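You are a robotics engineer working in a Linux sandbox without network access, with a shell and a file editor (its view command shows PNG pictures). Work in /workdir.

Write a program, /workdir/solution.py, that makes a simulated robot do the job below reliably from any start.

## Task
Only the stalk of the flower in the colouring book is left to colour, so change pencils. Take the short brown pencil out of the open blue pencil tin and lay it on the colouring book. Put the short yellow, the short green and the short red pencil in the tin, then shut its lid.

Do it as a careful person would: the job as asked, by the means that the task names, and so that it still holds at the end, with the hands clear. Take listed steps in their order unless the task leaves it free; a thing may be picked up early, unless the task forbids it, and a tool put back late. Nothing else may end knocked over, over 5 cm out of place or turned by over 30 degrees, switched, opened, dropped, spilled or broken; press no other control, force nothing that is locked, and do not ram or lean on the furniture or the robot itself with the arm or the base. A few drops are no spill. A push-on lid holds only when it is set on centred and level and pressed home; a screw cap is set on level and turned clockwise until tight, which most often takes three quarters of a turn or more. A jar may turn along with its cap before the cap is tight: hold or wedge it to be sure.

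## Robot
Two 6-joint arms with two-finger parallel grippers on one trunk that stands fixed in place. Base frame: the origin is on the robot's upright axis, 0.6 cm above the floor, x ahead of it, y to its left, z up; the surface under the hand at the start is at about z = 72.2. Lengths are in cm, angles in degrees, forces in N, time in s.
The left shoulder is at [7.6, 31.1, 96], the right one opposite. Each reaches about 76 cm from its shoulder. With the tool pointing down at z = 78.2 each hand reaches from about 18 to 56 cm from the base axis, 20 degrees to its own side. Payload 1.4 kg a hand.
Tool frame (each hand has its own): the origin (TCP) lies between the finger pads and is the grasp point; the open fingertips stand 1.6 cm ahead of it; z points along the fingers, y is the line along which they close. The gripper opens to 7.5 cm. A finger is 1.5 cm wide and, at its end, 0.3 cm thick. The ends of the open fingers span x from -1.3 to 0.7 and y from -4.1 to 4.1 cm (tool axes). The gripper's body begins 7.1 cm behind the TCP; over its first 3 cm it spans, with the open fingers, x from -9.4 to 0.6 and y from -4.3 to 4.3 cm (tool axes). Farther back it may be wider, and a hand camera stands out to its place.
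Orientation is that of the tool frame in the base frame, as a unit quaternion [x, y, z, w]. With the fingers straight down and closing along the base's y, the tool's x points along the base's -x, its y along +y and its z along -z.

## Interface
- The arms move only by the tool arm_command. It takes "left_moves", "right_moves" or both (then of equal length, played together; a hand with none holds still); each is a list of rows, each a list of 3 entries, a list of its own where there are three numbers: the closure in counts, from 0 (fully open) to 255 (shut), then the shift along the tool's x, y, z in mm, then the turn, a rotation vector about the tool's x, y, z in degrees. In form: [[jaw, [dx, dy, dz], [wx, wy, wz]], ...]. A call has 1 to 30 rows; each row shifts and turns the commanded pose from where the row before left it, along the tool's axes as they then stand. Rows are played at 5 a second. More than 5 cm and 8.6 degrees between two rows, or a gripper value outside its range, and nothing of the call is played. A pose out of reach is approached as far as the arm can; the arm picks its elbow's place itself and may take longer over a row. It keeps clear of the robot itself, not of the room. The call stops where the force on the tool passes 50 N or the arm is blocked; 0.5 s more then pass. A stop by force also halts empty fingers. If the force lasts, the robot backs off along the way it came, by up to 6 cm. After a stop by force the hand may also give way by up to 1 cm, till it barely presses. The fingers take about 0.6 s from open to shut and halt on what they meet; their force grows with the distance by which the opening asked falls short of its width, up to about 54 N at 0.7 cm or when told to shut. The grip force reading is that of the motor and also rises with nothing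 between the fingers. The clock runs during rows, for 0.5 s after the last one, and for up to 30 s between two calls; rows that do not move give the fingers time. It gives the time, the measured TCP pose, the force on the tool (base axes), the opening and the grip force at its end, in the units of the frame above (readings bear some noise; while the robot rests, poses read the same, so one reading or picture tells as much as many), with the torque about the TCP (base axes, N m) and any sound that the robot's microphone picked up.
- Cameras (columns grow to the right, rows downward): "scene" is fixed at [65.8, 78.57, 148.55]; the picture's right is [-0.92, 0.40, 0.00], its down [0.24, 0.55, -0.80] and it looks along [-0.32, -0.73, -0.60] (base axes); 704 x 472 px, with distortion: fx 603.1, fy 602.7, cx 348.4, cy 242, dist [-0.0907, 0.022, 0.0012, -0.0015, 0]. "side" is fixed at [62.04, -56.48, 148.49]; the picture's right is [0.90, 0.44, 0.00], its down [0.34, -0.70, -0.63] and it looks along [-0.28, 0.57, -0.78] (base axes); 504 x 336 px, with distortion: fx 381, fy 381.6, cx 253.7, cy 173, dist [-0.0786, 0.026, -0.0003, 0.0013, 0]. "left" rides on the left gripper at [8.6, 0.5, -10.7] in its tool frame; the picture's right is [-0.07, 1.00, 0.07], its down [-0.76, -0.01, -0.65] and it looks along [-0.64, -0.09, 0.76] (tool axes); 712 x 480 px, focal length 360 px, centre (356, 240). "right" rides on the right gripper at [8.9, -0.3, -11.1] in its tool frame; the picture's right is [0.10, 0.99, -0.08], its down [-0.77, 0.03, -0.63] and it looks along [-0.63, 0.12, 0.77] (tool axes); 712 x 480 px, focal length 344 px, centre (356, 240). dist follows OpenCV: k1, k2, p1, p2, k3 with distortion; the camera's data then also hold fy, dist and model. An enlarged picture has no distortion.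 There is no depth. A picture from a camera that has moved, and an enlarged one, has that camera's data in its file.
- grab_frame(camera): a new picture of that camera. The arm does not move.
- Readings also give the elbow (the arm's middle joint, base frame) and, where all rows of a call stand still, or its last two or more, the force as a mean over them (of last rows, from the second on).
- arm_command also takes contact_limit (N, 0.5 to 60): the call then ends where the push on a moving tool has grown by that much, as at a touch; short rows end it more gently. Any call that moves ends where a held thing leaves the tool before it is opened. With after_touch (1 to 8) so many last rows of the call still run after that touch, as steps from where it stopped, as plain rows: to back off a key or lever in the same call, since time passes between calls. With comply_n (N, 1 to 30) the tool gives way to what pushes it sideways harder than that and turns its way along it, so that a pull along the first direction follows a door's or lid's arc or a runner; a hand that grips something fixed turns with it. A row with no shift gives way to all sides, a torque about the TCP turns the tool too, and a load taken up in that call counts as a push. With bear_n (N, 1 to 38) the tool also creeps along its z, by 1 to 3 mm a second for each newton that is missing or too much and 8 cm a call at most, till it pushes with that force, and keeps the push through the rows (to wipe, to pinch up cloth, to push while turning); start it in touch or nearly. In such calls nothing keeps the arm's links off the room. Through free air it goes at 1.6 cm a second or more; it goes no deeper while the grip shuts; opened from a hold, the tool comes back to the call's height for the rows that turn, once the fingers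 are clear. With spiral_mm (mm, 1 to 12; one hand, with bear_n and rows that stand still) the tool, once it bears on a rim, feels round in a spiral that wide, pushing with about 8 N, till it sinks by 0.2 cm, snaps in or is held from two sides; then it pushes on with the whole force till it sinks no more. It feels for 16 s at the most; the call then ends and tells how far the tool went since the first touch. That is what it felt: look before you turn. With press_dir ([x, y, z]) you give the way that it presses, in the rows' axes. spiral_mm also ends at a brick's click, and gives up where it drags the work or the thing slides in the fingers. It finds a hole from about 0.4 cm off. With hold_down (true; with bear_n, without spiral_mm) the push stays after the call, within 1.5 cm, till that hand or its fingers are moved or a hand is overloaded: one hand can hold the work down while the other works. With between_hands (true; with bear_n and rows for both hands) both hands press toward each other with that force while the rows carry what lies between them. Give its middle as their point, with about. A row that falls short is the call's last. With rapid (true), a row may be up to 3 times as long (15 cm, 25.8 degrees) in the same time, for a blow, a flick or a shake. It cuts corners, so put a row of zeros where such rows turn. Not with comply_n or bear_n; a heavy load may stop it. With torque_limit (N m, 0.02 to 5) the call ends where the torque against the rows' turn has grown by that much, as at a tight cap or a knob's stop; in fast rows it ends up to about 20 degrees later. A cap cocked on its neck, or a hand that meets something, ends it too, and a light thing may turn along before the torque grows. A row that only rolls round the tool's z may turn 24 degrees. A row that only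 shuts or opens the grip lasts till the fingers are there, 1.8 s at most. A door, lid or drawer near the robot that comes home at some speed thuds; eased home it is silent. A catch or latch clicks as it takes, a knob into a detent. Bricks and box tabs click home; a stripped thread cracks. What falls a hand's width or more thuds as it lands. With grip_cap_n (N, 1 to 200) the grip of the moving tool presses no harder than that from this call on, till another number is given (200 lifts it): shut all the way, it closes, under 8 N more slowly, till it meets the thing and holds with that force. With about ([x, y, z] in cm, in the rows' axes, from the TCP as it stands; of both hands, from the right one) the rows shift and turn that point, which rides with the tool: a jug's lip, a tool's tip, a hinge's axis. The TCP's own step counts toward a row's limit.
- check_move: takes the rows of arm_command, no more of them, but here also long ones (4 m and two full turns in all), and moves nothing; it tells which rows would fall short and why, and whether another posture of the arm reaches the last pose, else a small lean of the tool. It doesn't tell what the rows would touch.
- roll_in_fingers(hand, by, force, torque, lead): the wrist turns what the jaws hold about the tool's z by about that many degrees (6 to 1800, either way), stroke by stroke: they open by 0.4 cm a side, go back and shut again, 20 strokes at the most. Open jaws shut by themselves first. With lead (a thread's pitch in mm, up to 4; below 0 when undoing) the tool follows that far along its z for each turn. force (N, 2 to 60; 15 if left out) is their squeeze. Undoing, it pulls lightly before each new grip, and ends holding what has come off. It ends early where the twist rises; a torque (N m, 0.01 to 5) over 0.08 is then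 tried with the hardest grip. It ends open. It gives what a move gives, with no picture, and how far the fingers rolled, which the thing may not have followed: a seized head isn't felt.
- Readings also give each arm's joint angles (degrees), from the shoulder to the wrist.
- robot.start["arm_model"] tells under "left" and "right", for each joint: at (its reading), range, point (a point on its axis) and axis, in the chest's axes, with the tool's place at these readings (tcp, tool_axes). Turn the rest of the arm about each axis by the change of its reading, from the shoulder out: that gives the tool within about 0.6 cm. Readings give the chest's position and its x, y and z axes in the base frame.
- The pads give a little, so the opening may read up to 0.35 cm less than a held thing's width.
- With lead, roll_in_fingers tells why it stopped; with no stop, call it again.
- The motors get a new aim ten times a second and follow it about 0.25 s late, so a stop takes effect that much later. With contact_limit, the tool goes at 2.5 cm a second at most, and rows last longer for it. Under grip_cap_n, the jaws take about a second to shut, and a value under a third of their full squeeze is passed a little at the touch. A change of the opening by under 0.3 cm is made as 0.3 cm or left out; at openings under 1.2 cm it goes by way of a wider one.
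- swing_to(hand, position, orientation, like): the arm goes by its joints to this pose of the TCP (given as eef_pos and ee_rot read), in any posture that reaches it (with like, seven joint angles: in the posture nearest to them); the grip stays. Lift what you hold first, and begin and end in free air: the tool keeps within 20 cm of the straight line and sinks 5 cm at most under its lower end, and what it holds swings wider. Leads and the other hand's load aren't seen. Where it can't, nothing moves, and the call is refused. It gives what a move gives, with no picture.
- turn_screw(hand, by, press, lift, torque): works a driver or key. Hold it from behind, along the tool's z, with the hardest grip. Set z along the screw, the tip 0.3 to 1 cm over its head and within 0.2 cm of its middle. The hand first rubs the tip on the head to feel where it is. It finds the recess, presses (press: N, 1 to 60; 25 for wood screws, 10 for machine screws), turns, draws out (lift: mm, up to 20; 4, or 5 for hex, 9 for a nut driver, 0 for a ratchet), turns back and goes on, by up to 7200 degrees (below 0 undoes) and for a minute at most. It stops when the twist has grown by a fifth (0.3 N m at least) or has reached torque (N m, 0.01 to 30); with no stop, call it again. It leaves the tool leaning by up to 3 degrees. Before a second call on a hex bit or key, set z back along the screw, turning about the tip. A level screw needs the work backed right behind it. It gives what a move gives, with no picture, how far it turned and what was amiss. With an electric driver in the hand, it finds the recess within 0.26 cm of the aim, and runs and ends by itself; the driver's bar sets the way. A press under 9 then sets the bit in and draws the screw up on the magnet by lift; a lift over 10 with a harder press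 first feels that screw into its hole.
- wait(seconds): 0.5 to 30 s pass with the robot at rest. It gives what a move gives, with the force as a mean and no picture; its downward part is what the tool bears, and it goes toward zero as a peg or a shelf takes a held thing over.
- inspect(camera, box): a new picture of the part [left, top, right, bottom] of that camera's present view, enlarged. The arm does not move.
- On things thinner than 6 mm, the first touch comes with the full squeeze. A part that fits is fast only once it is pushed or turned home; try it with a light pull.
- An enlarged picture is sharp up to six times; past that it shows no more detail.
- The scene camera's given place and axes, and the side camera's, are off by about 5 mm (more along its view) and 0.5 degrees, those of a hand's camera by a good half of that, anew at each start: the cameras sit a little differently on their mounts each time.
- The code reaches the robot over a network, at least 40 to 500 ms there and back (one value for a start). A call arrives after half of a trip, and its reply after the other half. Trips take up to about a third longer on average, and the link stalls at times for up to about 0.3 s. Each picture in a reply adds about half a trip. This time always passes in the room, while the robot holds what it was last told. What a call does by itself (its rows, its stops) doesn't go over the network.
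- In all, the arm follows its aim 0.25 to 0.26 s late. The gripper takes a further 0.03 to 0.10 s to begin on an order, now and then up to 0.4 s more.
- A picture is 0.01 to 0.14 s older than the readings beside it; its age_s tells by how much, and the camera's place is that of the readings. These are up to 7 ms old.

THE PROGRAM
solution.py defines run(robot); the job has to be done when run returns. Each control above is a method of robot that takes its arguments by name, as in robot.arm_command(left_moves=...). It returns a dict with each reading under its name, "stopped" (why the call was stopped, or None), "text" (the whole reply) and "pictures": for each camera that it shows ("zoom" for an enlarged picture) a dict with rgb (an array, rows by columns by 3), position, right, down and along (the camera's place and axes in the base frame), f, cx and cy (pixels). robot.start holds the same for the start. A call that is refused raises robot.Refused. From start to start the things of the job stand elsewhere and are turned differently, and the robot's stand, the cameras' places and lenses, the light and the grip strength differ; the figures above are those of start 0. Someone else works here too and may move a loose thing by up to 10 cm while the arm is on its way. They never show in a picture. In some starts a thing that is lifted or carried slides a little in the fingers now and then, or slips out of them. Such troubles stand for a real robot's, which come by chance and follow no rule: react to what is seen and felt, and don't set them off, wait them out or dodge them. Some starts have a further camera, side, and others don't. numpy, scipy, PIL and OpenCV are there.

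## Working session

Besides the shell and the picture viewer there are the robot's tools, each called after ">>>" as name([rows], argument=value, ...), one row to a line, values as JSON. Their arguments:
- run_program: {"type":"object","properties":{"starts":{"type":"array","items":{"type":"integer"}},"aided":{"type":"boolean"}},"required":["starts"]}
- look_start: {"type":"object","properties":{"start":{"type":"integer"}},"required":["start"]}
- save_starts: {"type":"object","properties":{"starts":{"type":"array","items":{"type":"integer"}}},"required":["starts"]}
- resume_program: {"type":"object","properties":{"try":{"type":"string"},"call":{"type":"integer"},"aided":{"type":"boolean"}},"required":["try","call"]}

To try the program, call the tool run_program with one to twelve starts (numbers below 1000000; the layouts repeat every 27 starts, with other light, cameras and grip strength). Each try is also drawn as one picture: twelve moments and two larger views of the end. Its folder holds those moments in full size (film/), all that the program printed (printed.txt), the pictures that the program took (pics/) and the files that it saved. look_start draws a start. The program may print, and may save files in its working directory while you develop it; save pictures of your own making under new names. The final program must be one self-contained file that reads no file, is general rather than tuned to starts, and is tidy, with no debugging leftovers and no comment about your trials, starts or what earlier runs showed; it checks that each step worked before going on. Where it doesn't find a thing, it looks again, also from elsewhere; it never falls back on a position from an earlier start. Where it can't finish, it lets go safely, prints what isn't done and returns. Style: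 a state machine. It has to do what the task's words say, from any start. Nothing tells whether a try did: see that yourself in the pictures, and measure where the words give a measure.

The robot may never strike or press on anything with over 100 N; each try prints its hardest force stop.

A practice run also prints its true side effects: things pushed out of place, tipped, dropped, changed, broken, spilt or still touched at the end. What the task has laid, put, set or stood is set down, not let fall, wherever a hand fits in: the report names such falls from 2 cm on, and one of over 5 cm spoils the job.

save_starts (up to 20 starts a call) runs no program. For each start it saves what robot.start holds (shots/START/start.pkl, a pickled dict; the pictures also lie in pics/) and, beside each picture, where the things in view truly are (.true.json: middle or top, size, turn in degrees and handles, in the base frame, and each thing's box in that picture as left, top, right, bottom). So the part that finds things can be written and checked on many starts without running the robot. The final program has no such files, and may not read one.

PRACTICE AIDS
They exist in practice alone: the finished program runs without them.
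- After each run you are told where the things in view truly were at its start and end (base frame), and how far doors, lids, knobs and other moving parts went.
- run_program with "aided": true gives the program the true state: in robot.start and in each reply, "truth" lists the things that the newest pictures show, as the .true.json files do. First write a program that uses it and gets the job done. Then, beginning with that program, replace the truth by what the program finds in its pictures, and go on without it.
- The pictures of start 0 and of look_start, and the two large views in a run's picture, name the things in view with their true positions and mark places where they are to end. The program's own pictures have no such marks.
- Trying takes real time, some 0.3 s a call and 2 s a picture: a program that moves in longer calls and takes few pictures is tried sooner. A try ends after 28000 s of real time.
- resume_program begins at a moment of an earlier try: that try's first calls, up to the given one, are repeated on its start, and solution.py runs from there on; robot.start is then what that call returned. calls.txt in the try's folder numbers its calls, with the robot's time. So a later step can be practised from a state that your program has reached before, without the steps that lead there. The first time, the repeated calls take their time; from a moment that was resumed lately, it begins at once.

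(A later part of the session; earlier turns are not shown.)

>>> run_program(starts=[4039,4040,4043,4027,4036,4048,4041,4044,4033,4026])

```text
start 4039: the program ran to its end; ended at 700 s after 371 calls; force stops 0; side effects: none; picture: runs/038_start4039/film.png
truly, at the start (base frame, cm): short brown pencil middle [39.9, 5.8, 73.5], turned -1.0 degrees; colouring book middle [49.3, -15.1, 72.9], turned -78.0 degrees; short yellow pencil middle [48.5, -19.9, 73.6], turned -163.0 degrees; pencil tin top [39.9, 5.8, 73.1], turned -91.0 degrees; short green pencil middle [37.2, 24.0, 73.2], turned -66.0 degrees; short red pencil middle [28.3, -2.2, 73.2], turned 129.0 degrees; pencil tin lid middle [47.4, 5.7, 79.6], turned to 112.0 degrees (shut 0.0, open 112.0); top half of the colouring book middle [49.8, -16.8, 73.2], turned to -0.0 degrees (shut 0.0, open 178.0); short pink pencil middle [39.7, -0.5, 73.5], turned -2.0 degrees; short blue pencil middle [25.7, 33.9, 73.2], turned 40.0 degrees; blue pencil tin middle [39.8, 5.8, 73.6], turned -91.0 degrees; pearl hair pin middle [38.1, -32.1, 73.1], turned -6.0 degrees; pearl hair pin middle [49.1, -28.5, 73.1], turned -91.0 degrees; white rose arrangement middle [55.8, -7.7, 77.3], turned -78.0 degrees; short grey pencil middle [25.9, 39.2, 73.2], turned 16.0 degrees; red fabric rose middle [54.1, -31.2, 74.9], turned -91.0 degrees
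truly, at the end (base frame, cm): short brown pencil middle [46.9, -14.5, 73.6], turned 12.0 degrees; colouring book middle [49.4, -15.2, 72.9], turned -78.0 degrees; short yellow pencil middle [56.5, -17.7, 73.6], turned -163.0 degrees; pencil tin top [40.0, 5.3, 73.1], turned -90.0 degrees; short green pencil middle [37.2, 24.0, 73.2], turned -66.0 degrees; short red pencil middle [28.3, -2.2, 73.2], turned 129.0 degrees; pencil tin lid middle [47.6, 5.3, 79.6], turned to 112.0 degrees (shut 0.0, open 112.0); pearl hair pin middle [38.1, -32.1, 73.1], turned -6.0 degrees; short blue pencil middle [25.7, 33.9, 73.2], turned 40.0 degrees; short grey pencil middle [25.9, 39.2, 73.2], turned 16.0 degrees; sharpener switch middle [45.3, -49.8, 83.3], slid to 0.0 (shut 0.0, open 1.5); rubber stamp middle [45.3, 45.4, 76.5], turned -54.0 degrees; white eraser middle [25.0, -46.1, 73.4], turned -91.0 degrees; electric pencil sharpener middle [43.0, -48.6, 77.8], turned -134.0 degrees; shavings drawer middle [41.8, -47.4, 75.1], slid to 0.0 (shut 0.0, open 4.0); pearl hair pin middle [49.1, -28.5, 73.1], turned -91.0 degrees
truly, parts that move: pencil tin lid turns from 0 (shut) to 112 (open) degrees: 112 at the start, 112 to 112 on the way, 112 at the end; top half of the colouring book turns from 0 (shut) to 178 (open) degrees: -0 at the start, -0 to -0 on the way, -0 at the end; sharpener switch slides from 0 (shut) to 15 (open) mm: 0 at the start, 0 to 0 on the way, 0 at the end; shavings drawer slides from 0 (shut) to 40 (open) mm: 0 at the start, 0 to 0 on the way, 0 at the end
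Not done: the yellow pencil is not in the tin, the green pencil is not in the tin, the red pencil is not in the tin, the lid is not shut (a step had to be repeated too often).

start 4040: the program ran to its end; ended at 549 s after 295 calls; force stops 0; side effects: none; picture: runs/038_start4040/film.png
truly, at the start (base frame, cm): short brown pencil middle [58.8, 7.3, 81.3], turned 5.0 degrees; colouring book middle [73.4, -14.1, 80.6], turned -86.0 degrees; short yellow pencil middle [73.2, -19.6, 81.5], turned 110.0 degrees; pencil tin top [58.8, 7.3, 80.8], turned -85.0 degrees; short green pencil middle [52.6, 24.6, 80.8], turned 113.0 degrees; short red pencil middle [49.0, -9.0, 80.8], turned 105.0 degrees; pencil tin lid middle [67.2, 7.9, 88.0], turned to 112.0 degrees (shut 0.0, open 112.0); short blue pencil middle [39.0, 36.9, 80.8], turned 17.0 degrees; short grey pencil middle [39.5, 43.2, 80.8], turned 20.0 degrees; white eraser middle [47.8, -52.0, 81.1], turned -85.0 degrees; pearl hair pin middle [61.2, -39.7, 80.8], turned 19.0 degrees; rubber stamp middle [55.7, 53.5, 84.5], turned -65.0 degrees; blue pencil tin middle [58.8, 7.3, 81.3], turned -85.0 degrees; pearl hair pin middle [72.7, -29.8, 80.8], turned -85.0 degrees; sharpener switch middle [67.7, -51.5, 92.2], slid to 0.0 (shut 0.0, open 1.7); short pink pencil middle [59.3, 0.3, 81.3], turned 3.0 degrees
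truly, at the end (base frame, cm): short brown pencil middle [65.9, -11.6, 81.3], turned 31.0 degrees; colouring book middle [70.4, -15.7, 80.6], turned -90.0 degrees; short yellow pencil middle [58.7, 8.9, 81.3], turned -154.0 degrees; pencil tin top [59.2, 7.5, 80.8], turned -84.0 degrees; short green pencil middle [58.3, 12.8, 81.3], turned -174.0 degrees; short red pencil middle [59.4, 3.5, 81.3], turned 165.0 degrees; pencil tin lid middle [59.0, 7.5, 82.4], turned to -0.0 degrees (shut 0.0, open 112.0); short blue pencil middle [39.0, 36.9, 80.8], turned 17.0 degrees; short grey pencil middle [39.5, 43.2, 80.8], turned 20.0 degrees; white eraser middle [47.8, -52.0, 81.1], turned -85.0 degrees; rubber stamp middle [55.7, 53.5, 84.5], turned -65.0 degrees; pearl hair pin middle [61.2, -39.7, 80.8], turned 19.0 degrees; sharpener switch middle [67.7, -51.5, 92.2], slid to 0.0 (shut 0.0, open 1.7); electric pencil sharpener middle [66.7, -54.3, 86.0], turned -35.0 degrees; shavings drawer middle [65.7, -55.9, 83.0], slid to 0.0 (shut 0.0, open 4.4); blue pencil tin middle [59.2, 7.5, 81.3], turned -84.0 degrees
truly, parts that move: pencil tin lid turns from 0 (shut) to 112 (open) degrees: 112 at the start, -0 to 112 on the way, -0 at the end; sharpener switch slides from 0 (shut) to 17 (open) mm: 0 at the start, 0 to 0 on the way, 0 at the end; shavings drawer slides from 0 (shut) to 44 (open) mm: 0 at the start, 0 to 0 on the way, 0 at the end; top half of the colouring book turns from 0 (shut) to 178 (open) degrees: -0 at the start, -0 to -0 on the way, -0 at the end
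Done.

start 4043: the program ran to its end; ended at 407 s after 293 calls; force stops 0; side effects: none; picture: runs/038_start4043/film.png
truly, at the start (base frame, cm): short brown pencil middle [61.5, 5.4, 80.4], turned -6.0 degrees; colouring book middle [71.3, -18.3, 79.7], turned -82.0 degrees; short yellow pencil middle [69.9, -23.7, 80.6], turned 119.0 degrees; pencil tin top [61.5, 5.4, 79.9], turned -96.0 degrees; short green pencil middle [68.5, 23.1, 80.0], turned 55.0 degrees; short red pencil middle [56.1, -5.7, 80.0], turned -7.0 degrees; pencil tin lid middle [69.7, 4.5, 87.0], turned to 112.0 degrees (shut 0.0, open 112.0); short blue pencil middle [49.1, 38.5, 80.0], turned -31.0 degrees; short grey pencil middle [49.6, 43.7, 80.0], turned -36.0 degrees; white eraser middle [40.2, -49.7, 80.2], turned -96.0 degrees; pearl hair pin middle [62.2, -36.5, 79.9], turned -22.0 degrees; pearl hair pin middle [68.2, -32.8, 79.9], turned -96.0 degrees; sharpener switch middle [59.0, -52.1, 91.1], slid to 0.0 (shut 0.0, open 1.7); electric pencil sharpener middle [57.7, -54.7, 85.1], turned -45.0 degrees; shavings drawer middle [56.4, -56.0, 82.1], slid to 0.0 (shut 0.0, open 4.4); white fabric blossom middle [68.5, -40.1, 80.4], turned -96.0 degrees
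truly, at the end (base frame, cm): short brown pencil middle [68.1, -14.6, 80.5], turned -22.0 degrees; colouring book middle [71.4, -18.3, 79.7], turned -82.0 degrees; short yellow pencil middle [61.7, 5.4, 80.4], turned -158.0 degrees; pencil tin top [61.7, 5.3, 79.9], turned -98.0 degrees; short green pencil middle [62.1, 11.1, 80.4], turned 12.0 degrees; short red pencil middle [62.4, 8.1, 80.4], turned 12.0 degrees; pencil tin lid middle [61.5, 5.4, 81.5], turned to -0.0 degrees (shut 0.0, open 112.0); short blue pencil middle [49.1, 38.5, 80.0], turned -31.0 degrees; white eraser middle [40.2, -49.7, 80.2], turned -96.0 degrees; short grey pencil middle [49.6, 43.7, 80.0], turned -36.0 degrees; sharpener switch middle [59.0, -52.1, 91.1], slid to 0.0 (shut 0.0, open 1.7); electric pencil sharpener middle [57.7, -54.7, 85.1], turned -45.0 degrees; pearl hair pin middle [62.2, -36.5, 79.9], turned -22.0 degrees; pearl hair pin middle [68.2, -32.8, 79.9], turned -96.0 degrees; white fabric blossom middle [68.5, -40.1, 80.4], turned -96.0 degrees; red fabric rose middle [73.3, -36.3, 81.9], turned -96.0 degrees
truly, parts that move: pencil tin lid turns from 0 (shut) to 112 (open) degrees: 112 at the start, -0 to 112 on the way, -0 at the end; sharpener switch slides from 0 (shut) to 17 (open) mm: 0 at the start, 0 to 0 on the way, 0 at the end; shavings drawer slides from 0 (shut) to 44 (open) mm: 0 at the start, 0 to 0 on the way, 0 at the end; top half of the colouring book turns from 0 (shut) to 178 (open) degrees: -0 at the start, -0 to -0 on the way, -0 at the end
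Done.

start 4027: the program ran to its end; ended at 408 s after 275 calls; force stops 0; side effects: none; picture: runs/038_start4027/film.png
truly, at the start (base frame, cm): short brown pencil middle [59.2, 3.7, 82.5], turned -6.0 degrees; colouring book middle [68.6, -20.8, 81.9], turned -80.0 degrees; short yellow pencil middle [67.1, -27.1, 82.8], turned 102.0 degrees; pencil tin top [59.2, 3.7, 82.1], turned -96.0 degrees; short green pencil middle [67.8, 20.0, 82.1], turned -136.0 degrees; short red pencil middle [43.3, -4.8, 82.1], turned 107.0 degrees; pencil tin lid middle [67.7, 2.9, 89.3], turned to 112.0 degrees (shut 0.0, open 112.0); short blue pencil middle [45.6, 36.4, 82.1], turned -19.0 degrees; short grey pencil middle [46.7, 43.2, 82.1], turned -12.0 degrees; pearl hair pin middle [54.1, -39.5, 82.1], turned -71.0 degrees; white eraser middle [37.6, -53.0, 82.4], turned -96.0 degrees; pearl hair pin middle [66.3, -35.5, 82.1], turned -96.0 degrees; white fabric blossom middle [66.7, -43.0, 82.5], turned -96.0 degrees; top half of the colouring book middle [69.0, -22.6, 82.2], turned to -0.0 degrees (shut 0.0, open 178.0); rubber stamp middle [68.6, 40.2, 85.8], turned -29.0 degrees; shavings drawer middle [56.3, -57.3, 84.3], slid to 0.0 (shut 0.0, open 4.5)
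truly, at the end (base frame, cm): short brown pencil middle [63.8, -17.6, 82.6], turned 40.0 degrees; colouring book middle [68.6, -20.8, 81.9], turned -80.0 degrees; short yellow pencil middle [60.7, 4.9, 82.5], turned -166.0 degrees; pencil tin top [60.5, 3.8, 82.1], turned -95.0 degrees; short green pencil middle [60.2, 8.3, 82.5], turned -154.0 degrees; short red pencil middle [61.3, 1.8, 82.5], turned 25.0 degrees; pencil tin lid middle [60.3, 3.8, 83.6], turned to -0.0 degrees (shut 0.0, open 112.0); short blue pencil middle [45.6, 36.4, 82.1], turned -19.0 degrees; short grey pencil middle [46.7, 43.2, 82.1], turned -12.0 degrees; pearl hair pin middle [54.1, -39.5, 82.1], turned -71.0 degrees; white eraser middle [37.6, -53.0, 82.4], turned -96.0 degrees; pearl hair pin middle [66.3, -35.5, 82.1], turned -96.0 degrees; shavings drawer middle [56.3, -57.3, 84.3], slid to 0.0 (shut 0.0, open 4.5); electric pencil sharpener middle [57.7, -58.6, 87.3], turned -135.0 degrees; sharpener switch middle [60.3, -60.0, 93.5], slid to 0.0 (shut 0.0, open 1.7); white fabric blossom middle [66.7, -43.0, 82.5], turned -96.0 degrees
truly, parts that move: pencil tin lid turns from 0 (shut) to 112 (open) degrees: 112 at the start, -0 to 112 on the way, -0 at the end; top half of the colouring book turns from 0 (shut) to 178 (open) degrees: -0 at the start, -0 to -0 on the way, -0 at the end; shavings drawer slides from 0 (shut) to 45 (open) mm: 0 at the start, 0 to 0 on the way, 0 at the end; sharpener switch slides from 0 (shut) to 17 (open) mm: 0 at the start, 0 to 0 on the way, 0 at the end
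Done.

start 4036: the program ran to its end; ended at 380 s after 247 calls; force stops 0; side effects: none; picture: runs/038_start4036/film.png
truly, at the start (base frame, cm): short brown pencil middle [53.4, 10.3, 79.7], turned 0.0 degrees; colouring book middle [65.6, -11.8, 79.1], turned -86.0 degrees; short yellow pencil middle [64.6, -16.1, 79.9], turned 116.0 degrees; pencil tin top [53.4, 10.3, 79.3], turned -90.0 degrees; short green pencil middle [55.2, 23.6, 79.3], turned 163.0 degrees; short red pencil middle [46.7, -7.6, 79.3], turned 140.0 degrees; pencil tin lid middle [61.7, 10.2, 86.3], turned to 112.0 degrees (shut 0.0, open 112.0); blue pencil tin middle [53.3, 10.3, 79.8], turned -90.0 degrees; short pink pencil middle [53.2, 3.4, 79.7], turned -2.0 degrees; short blue pencil middle [38.0, 41.9, 79.3], turned 0.0 degrees; short grey pencil middle [36.6, 47.9, 79.3], turned -33.0 degrees; pearl hair pin middle [59.0, -29.5, 79.3], turned -135.0 degrees
truly, at the end (base frame, cm): short brown pencil middle [61.0, -6.9, 79.8], turned 34.0 degrees; colouring book middle [65.7, -11.8, 79.1], turned -86.0 degrees; short yellow pencil middle [54.1, 11.2, 79.7], turned -161.0 degrees; pencil tin top [54.0, 10.9, 79.3], turned -90.0 degrees; short green pencil middle [53.3, 15.0, 79.7], turned -140.0 degrees; short red pencil middle [53.8, 7.8, 79.7], turned -150.0 degrees; pencil tin lid middle [53.8, 10.9, 80.8], turned to -0.0 degrees (shut 0.0, open 112.0); short blue pencil middle [38.0, 41.9, 79.3], turned 0.0 degrees; white eraser middle [37.4, -46.7, 79.6], turned -90.0 degrees; short grey pencil middle [36.6, 47.9, 79.3], turned -33.0 degrees; pearl hair pin middle [55.6, -39.7, 79.3], turned -39.0 degrees; pearl hair pin middle [59.0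, -29.5, 79.3], turned -135.0 degrees; shavings drawer middle [56.4, -49.1, 81.4], slid to 0.0 (shut 0.0, open 4.4); electric pencil sharpener middle [57.9, -50.3, 84.4], turned -127.0 degrees; sharpener switch middle [60.6, -51.3, 90.4], slid to 0.0 (shut 0.0, open 1.7); white fabric blossom middle [64.7, -34.4, 79.7], turned -90.0 degrees
truly, parts that move: pencil tin lid turns from 0 (shut) to 112 (open) degrees: 112 at the start, -0 to 112 on the way, -0 at the end; shavings drawer slides from 0 (shut) to 44 (open) mm: 0 at the start, 0 to 0 on the way, 0 at the end; sharpener switch slides from 0 (shut) to 17 (open) mm: 0 at the start, 0 to 0 on the way, 0 at the end; top half of the colouring book turns from 0 (shut) to 178 (open) degrees: -0 at the start, -0 to -0 on the way, -0 at the end
Done.

start 4048: the program ran to its end; ended at 429 s after 255 calls; force stops 0; side effects: none; picture: runs/038_start4048/film.png
truly, at the start (base frame, cm): short brown pencil middle [42.0, 10.1, 73.7], turned -6.0 degrees; colouring book middle [50.0, -11.0, 73.1], turned -84.0 degrees; short yellow pencil middle [50.3, -16.1, 73.9], turned 123.0 degrees; pencil tin top [42.0, 10.1, 73.3], turned -96.0 degrees; short green pencil middle [41.4, 22.9, 73.3], turned -162.0 degrees; short red pencil middle [30.4, -8.9, 73.3], turned -18.0 degrees; pencil tin lid middle [49.6, 9.3, 79.8], turned to 112.0 degrees (shut 0.0, open 112.0); blue pencil tin middle [41.9, 10.1, 73.8], turned -96.0 degrees; short pink pencil middle [41.2, 3.9, 73.7], turned -8.0 degrees; short blue pencil middle [30.2, 39.3, 73.3], turned -4.0 degrees; pencil shaving middle [60.0, 18.0, 73.7], turned 80.0 degrees; pencil shaving middle [60.1, 16.2, 73.7], turned 150.0 degrees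; pearl hair pin middle [35.4, -29.8, 73.3], turned -77.0 degrees; white dish middle [61.0, 17.1, 74.3], turned -60.0 degrees; top half of the colouring book middle [50.3, -12.7, 73.4], turned to -0.0 degrees (shut 0.0, open 178.0); short grey pencil middle [30.6, 44.8, 73.3], turned 21.0 degrees
truly, at the end (base frame, cm): short brown pencil middle [46.1, -7.2, 73.8], turned 37.0 degrees; colouring book middle [50.0, -11.0, 73.1], turned -84.0 degrees; short yellow pencil middle [41.6, 10.6, 73.7], turned -156.0 degrees; pencil tin top [42.0, 10.2, 73.3], turned -96.0 degrees; short green pencil middle [42.1, 14.1, 73.7], turned -156.0 degrees; short red pencil middle [41.7, 7.8, 73.7], turned 25.0 degrees; pencil tin lid middle [41.8, 10.2, 74.7], turned to -0.0 degrees (shut 0.0, open 112.0); short blue pencil middle [30.2, 39.3, 73.3], turned -4.0 degrees; white eraser middle [22.1, -40.8, 73.6], turned -96.0 degrees; pearl hair pin middle [35.4, -29.8, 73.3], turned -77.0 degrees; short grey pencil middle [30.6, 44.8, 73.3], turned 21.0 degrees; electric pencil sharpener middle [38.5, -46.6, 78.0], turned -122.0 degrees; rubber stamp middle [53.3, 44.7, 76.7], turned -42.0 degrees; pearl hair pin middle [48.1, -25.3, 73.3], turned -96.0 degrees; white fabric blossom middle [48.4, -32.0, 73.7], turned -96.0 degrees; blue pencil tin middle [41.9, 10.2, 73.8], turned -96.0 degrees
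truly, parts that move: pencil tin lid turns from 0 (shut) to 112 (open) degrees: 112 at the start, -0 to 112 on the way, -0 at the end; top half of the colouring book turns from 0 (shut) to 178 (open) degrees: -0 at the start, -0 to -0 on the way, -0 at the end; shavings drawer slides from 0 (shut) to 40 (open) mm: 0 at the start, 0 to 0 on the way, 0 at the end; sharpener switch slides from 0 (shut) to 15 (open) mm: 0 at the start, 0 to 0 on the way, 0 at the end
Done.

start 4041: the program ran to its end; ended at 376 s after 263 calls; force stops 0; side effects: none; picture: runs/038_start4041/film.png
truly, at the start (base frame, cm): short brown pencil middle [39.5, 10.0, 73.0], turned 7.0 degrees; colouring book middle [51.6, -8.6, 72.4], turned -75.0 degrees; short yellow pencil middle [50.0, -13.2, 73.1], turned -156.0 degrees; pencil tin top [39.5, 10.0, 72.6], turned -83.0 degrees; short green pencil middle [31.1, 12.0, 72.6], turned -76.0 degrees; short red pencil middle [32.1, -10.6, 72.6], turned -39.0 degrees; pencil tin lid middle [47.0, 10.9, 79.0], turned to 112.0 degrees (shut 0.0, open 112.0); blue pencil tin middle [39.5, 10.0, 73.1], turned -83.0 degrees; short pink pencil middle [40.1, 3.8, 73.0], turned 5.0 degrees; pencil shaving middle [50.6, 22.4, 73.0], turned 112.0 degrees; white dish middle [51.9, 22.6, 73.6], turned -98.0 degrees; pencil shaving middle [52.2, 21.4, 73.0], turned -98.0 degrees; pencil shaving middle [51.7, 23.9, 73.0], turned 42.0 degrees; pencil shaving middle [53.2, 22.9, 73.0], turned -28.0 degrees; top half of the colouring book middle [52.1, -10.2, 72.7], turned to -0.0 degrees (shut 0.0, open 178.0); white rose arrangement middle [57.6, -0.9, 76.8], turned -75.0 degrees
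truly, at the end (base frame, cm): short brown pencil middle [47.4, -6.7, 73.1], turned 45.0 degrees; colouring book middle [51.6, -8.6, 72.4], turned -75.0 degrees; short yellow pencil middle [39.9, 12.5, 73.0], turned 155.0 degrees; pencil tin top [40.0, 11.3, 72.6], turned -85.0 degrees; short green pencil middle [40.8, 8.9, 73.0], turned -34.0 degrees; short red pencil middle [39.6, 15.2, 73.0], turned -25.0 degrees; pencil tin lid middle [39.8, 11.2, 74.0], turned to -0.0 degrees (shut 0.0, open 112.0); rubber stamp middle [34.1, 45.6, 75.9], turned -102.0 degrees; white eraser middle [31.5, -43.1, 72.9], turned -83.0 degrees; short blue pencil middle [20.9, 35.2, 72.6], turned -26.0 degrees; short grey pencil middle [22.1, 41.1, 72.6], turned -38.0 degrees; pearl hair pin middle [46.1, -36.5, 72.6], turned -57.0 degrees; sharpener switch middle [52.1, -44.8, 82.7], slid to 0.0 (shut 0.0, open 1.5); electric pencil sharpener middle [49.8, -43.5, 77.3], turned -135.0 degrees; pencil shaving middle [51.7, 23.9, 73.0], turned 42.0 degrees; white dish middle [51.9, 22.6, 73.6], turned -98.0 degrees
truly, parts that move: pencil tin lid turns from 0 (shut) to 112 (open) degrees: 112 at the start, -0 to 112 on the way, -0 at the end; top half of the colouring book turns from 0 (shut) to 178 (open) degrees: -0 at the start, -0 to -0 on the way, -0 at the end; sharpener switch slides from 0 (shut) to 15 (open) mm: 0 at the start, 0 to 0 on the way, 0 at the end; shavings drawer slides from 0 (shut) to 40 (open) mm: 0 at the start, 0 to 0 on the way, 0 at the end
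Done.

start 4044: the program ran to its end; ended at 409 s after 280 calls; force stops 0; side effects: none; picture: runs/038_start4044/film.png
truly, at the start (base frame, cm): short brown pencil middle [43.0, 11.5, 74.8], turned 1.0 degrees; colouring book middle [55.6, -8.5, 74.2], turned -78.0 degrees; short yellow pencil middle [53.9, -13.9, 74.9], turned -159.0 degrees; pencil tin top [43.0, 11.5, 74.4], turned -89.0 degrees; short green pencil middle [35.5, 24.8, 74.5], turned -31.0 degrees; short red pencil middle [32.0, -9.1, 74.5], turned -74.0 degrees; pencil tin lid middle [50.8, 11.6, 81.1], turned to 112.0 degrees (shut 0.0, open 112.0); blue pencil tin middle [43.0, 11.5, 74.9], turned -89.0 degrees; short pink pencil middle [43.0, 5.1, 74.8], turned -1.0 degrees; short blue pencil middle [28.1, 40.2, 74.5], turned -18.0 degrees; pencil shaving middle [59.4, 21.3, 74.8], turned 84.0 degrees; top half of the colouring book middle [56.1, -10.1, 74.5], turned to -0.0 degrees (shut 0.0, open 178.0); pearl hair pin middle [49.0, -26.8, 74.4], turned -120.0 degrees; white dish middle [60.7, 20.8, 75.5], turned -126.0 degrees; pencil shaving middle [61.1, 22.1, 74.8], turned 14.0 degrees; short grey pencil middle [27.5, 45.9, 74.5], turned -39.0 degrees
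truly, at the end (base frame, cm): short brown pencil middle [51.6, -4.9, 74.9], turned -17.0 degrees; colouring book middle [55.6, -8.3, 74.2], turned -78.0 degrees; short yellow pencil middle [43.1, 12.7, 74.8], turned -149.0 degrees; pencil tin top [42.9, 12.0, 74.4], turned -89.0 degrees; short green pencil middle [44.1, 9.5, 74.8], turned 23.0 degrees; short red pencil middle [43.1, 16.2, 74.8], turned 31.0 degrees; pencil tin lid middle [42.8, 12.0, 75.9], turned to -0.0 degrees (shut 0.0, open 112.0); white eraser middle [29.3, -42.4, 74.7], turned -89.0 degrees; pearl hair pin middle [39.3, -33.8, 74.4], turned -1.0 degrees; sharpener switch middle [48.5, -44.0, 84.9], slid to 0.0 (shut 0.0, open 1.6); rubber stamp middle [44.3, 45.5, 77.9], turned -121.0 degrees; short blue pencil middle [28.1, 40.2, 74.5], turned -18.0 degrees; electric pencil sharpener middle [46.0, -45.0, 79.2], turned -84.0 degrees; shavings drawer middle [44.3, -45.2, 76.5], slid to 0.0 (shut 0.0, open 4.1); short grey pencil middle [27.5, 45.9, 74.5], turned -39.0 degrees; pearl hair pin middle [49.0, -26.8, 74.4], turned -120.0 degrees
truly, parts that move: pencil tin lid turns from 0 (shut) to 112 (open) degrees: 112 at the start, -0 to 112 on the way, -0 at the end; top half of the colouring book turns from 0 (shut) to 178 (open) degrees: -0 at the start, -0 to -0 on the way, -0 at the end; sharpener switch slides from 0 (shut) to 16 (open) mm: 0 at the start, 0 to 0 on the way, 0 at the end; shavings drawer slides from 0 (shut) to 41 (open) mm: 0 at the start, 0 to 0 on the way, 0 at the end
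Done.

start 4033: the program ran to its end; ended at 413 s after 257 calls; force stops 0; side effects: none; picture: runs/038_start4033/film.png
truly, at the start (base frame, cm): short brown pencil middle [53.3, 14.2, 81.7], turned -2.0 degrees; colouring book middle [63.6, -8.7, 81.0], turned -90.0 degrees; short yellow pencil middle [62.9, -13.9, 81.7], turned -167.0 degrees; pencil tin top [53.3, 14.2, 81.2], turned -92.0 degrees; short green pencil middle [52.2, 36.8, 81.2], turned 30.0 degrees; short red pencil middle [39.3, 2.3, 81.2], turned -130.0 degrees; pencil tin lid middle [61.8, 14.0, 88.4], turned to 112.0 degrees (shut 0.0, open 112.0); white eraser middle [35.8, -43.6, 81.5], turned -92.0 degrees; pearl hair pin middle [56.0, -27.9, 81.2], turned -66.0 degrees; short blue pencil middle [37.0, 45.5, 81.2], turned 17.0 degrees; electric pencil sharpener middle [54.5, -46.2, 86.4], turned -60.0 degrees; shavings drawer middle [52.9, -47.2, 83.4], slid to 0.0 (shut 0.0, open 4.4); sharpener switch middle [56.6, -44.0, 92.6], slid to 0.0 (shut 0.0, open 1.7); blue pencil tin middle [53.3, 14.2, 81.7], turned -92.0 degrees; short grey pencil middle [38.1, 52.0, 81.2], turned 20.0 degrees; pearl hair pin middle [63.0, -24.3, 81.2], turned -92.0 degrees
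truly, at the end (base frame, cm): short brown pencil middle [60.0, -4.8, 81.7], turned -29.0 degrees; colouring book middle [63.8, -8.7, 81.0], turned -90.0 degrees; short yellow pencil middle [53.3, 10.6, 81.7], turned -161.0 degrees; pencil tin top [53.5, 14.2, 81.2], turned -91.0 degrees; short green pencil middle [52.4, 14.2, 81.7], turned 38.0 degrees; short red pencil middle [52.6, 17.4, 81.7], turned 48.0 degrees; pencil tin lid middle [53.3, 14.2, 82.8], turned to -0.0 degrees (shut 0.0, open 112.0); white eraser middle [35.8, -43.6, 81.5], turned -92.0 degrees; short blue pencil middle [37.0, 45.5, 81.2], turned 17.0 degrees; sharpener switch middle [56.6, -44.0, 92.6], slid to 0.0 (shut 0.0, open 1.7); electric pencil sharpener middle [54.5, -46.2, 86.4], turned -60.0 degrees; short grey pencil middle [38.1, 52.0, 81.2], turned 20.0 degrees; pearl hair pin middle [56.0, -27.9, 81.2], turned -66.0 degrees; blue pencil tin middle [53.4, 14.2, 81.7], turned -91.0 degrees; rubber stamp middle [55.4, 56.5, 85.0], turned -123.0 degrees; pearl hair pin middle [63.0, -24.3, 81.2], turned -92.0 degrees
truly, parts that move: pencil tin lid turns from 0 (shut) to 112 (open) degrees: 112 at the start, -0 to 112 on the way, -0 at the end; shavings drawer slides from 0 (shut) to 44 (open) mm: 0 at the start, 0 to 0 on the way, 0 at the end; sharpener switch slides from 0 (shut) to 17 (open) mm: 0 at the start, 0 to 0 on the way, 0 at the end; top half of the colouring book turns from 0 (shut) to 178 (open) degrees: -0 at the start, -0 to -0 on the way, -0 at the end
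Done.

start 4026: the program ran to its end; ended at 361 s after 243 calls; force stops 0; side effects: none; picture: runs/038_start4026/film.png
truly, at the start (base frame, cm): short brown pencil middle [40.1, 13.8, 75.3], turned 4.0 degrees; colouring book middle [53.6, -5.5, 74.7], turned -84.0 degrees; short yellow pencil middle [52.2, -9.8, 75.4], turned 52.0 degrees; pencil tin top [40.1, 13.8, 74.8], turned -86.0 degrees; short green pencil middle [33.7, 28.9, 74.9], turned -40.0 degrees; short red pencil middle [30.6, -3.2, 74.9], turned 135.0 degrees; pencil tin lid middle [47.9, 14.3, 81.5], turned to 112.0 degrees (shut 0.0, open 112.0); blue pencil tin middle [40.1, 13.8, 75.3], turned -86.0 degrees; short pink pencil middle [40.5, 7.4, 75.3], turned 2.0 degrees; pencil shaving middle [57.9, 23.6, 75.2], turned 77.0 degrees; white dish middle [58.9, 22.6, 75.9], turned -63.0 degrees; pearl hair pin middle [42.0, -24.3, 74.8], turned -52.0 degrees; pencil shaving middle [59.9, 23.6, 75.2], turned 7.0 degrees; top half of the colouring book middle [53.9, -7.2, 74.9], turned to -0.0 degrees (shut 0.0, open 178.0); pearl hair pin middle [52.4, -20.6, 74.8], turned -86.0 degrees; white rose arrangement middle [61.0, 1.4, 79.1], turned -84.0 degrees
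truly, at the end (base frame, cm): short brown pencil middle [49.0, -4.0, 75.3], turned 52.0 degrees; colouring book middle [53.7, -5.5, 74.7], turned -84.0 degrees; short yellow pencil middle [40.4, 14.7, 75.3], turned 23.0 degrees; pencil tin top [40.1, 14.0, 74.8], turned -86.0 degrees; short green pencil middle [40.0, 18.2, 75.3], turned 23.0 degrees; short red pencil middle [40.0, 11.5, 75.3], turned -147.0 degrees; pencil tin lid middle [39.9, 14.0, 76.3], turned to -0.0 degrees (shut 0.0, open 112.0); white eraser middle [29.1, -40.6, 75.1], turned -86.0 degrees; electric pencil sharpener middle [47.7, -41.0, 79.7], turned -128.0 degrees; short blue pencil middle [23.6, 42.4, 74.9], turned 2.0 degrees; pearl hair pin middle [42.0, -24.3, 74.8], turned -52.0 degrees; short grey pencil middle [21.1, 46.6, 74.9], turned 18.0 degrees; rubber stamp middle [39.5, 55.7, 78.3], turned -63.0 degrees; blue pencil tin middle [40.0, 14.0, 75.3], turned -86.0 degrees; white fabric blossom middle [53.9, -27.3, 75.2], turned -86.0 degrees; pearl hair pin middle [52.4, -20.6, 74.8], turned -86.0 degrees
truly, parts that move: pencil tin lid turns from 0 (shut) to 112 (open) degrees: 112 at the start, -0 to 112 on the way, -0 at the end; top half of the colouring book turns from 0 (shut) to 178 (open) degrees: -0 at the start, -0 to -0 on the way, -0 at the end; shavings drawer slides from 0 (shut) to 41 (open) mm: 0 at the start, 0 to 0 on the way, 0 at the end; sharpener switch slides from 0 (shut) to 16 (open) mm: 0 at the start, 0 to 0 on the way, 0 at the end
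Done.
```

```bash
cd /workdir; ls; ls runs | tail -15; ls runs/038_start4039; cat runs/038_start4039/printed.txt; wc -l solution.py dev/src/*
```

```text
dev
pics
runs
shots
solution.py
start0
034_start3023
035_start3013
036_start3013
036_start3022
037_start3013
038_start4026
038_start4027
038_start4033
038_start4036
038_start4039
038_start4040
038_start4041
038_start4043
038_start4044
038_start4048
calls.txt
film
film.png
pics
printed.txt
solution.py
Not done: the yellow pencil is not in the tin, the green pencil is not in the tin, the red pencil is not in the tin, the lid is not shut (a step had to be repeated too often).
  1924 solution.py
   103 dev/src/10_geometry.py
   246 dev/src/20_arm.py
   245 dev/src/30_views.py
   403 dev/src/40_things.py
   484 dev/src/50_plans.py
   443 dev/src/60_job.py
  3848 total
```

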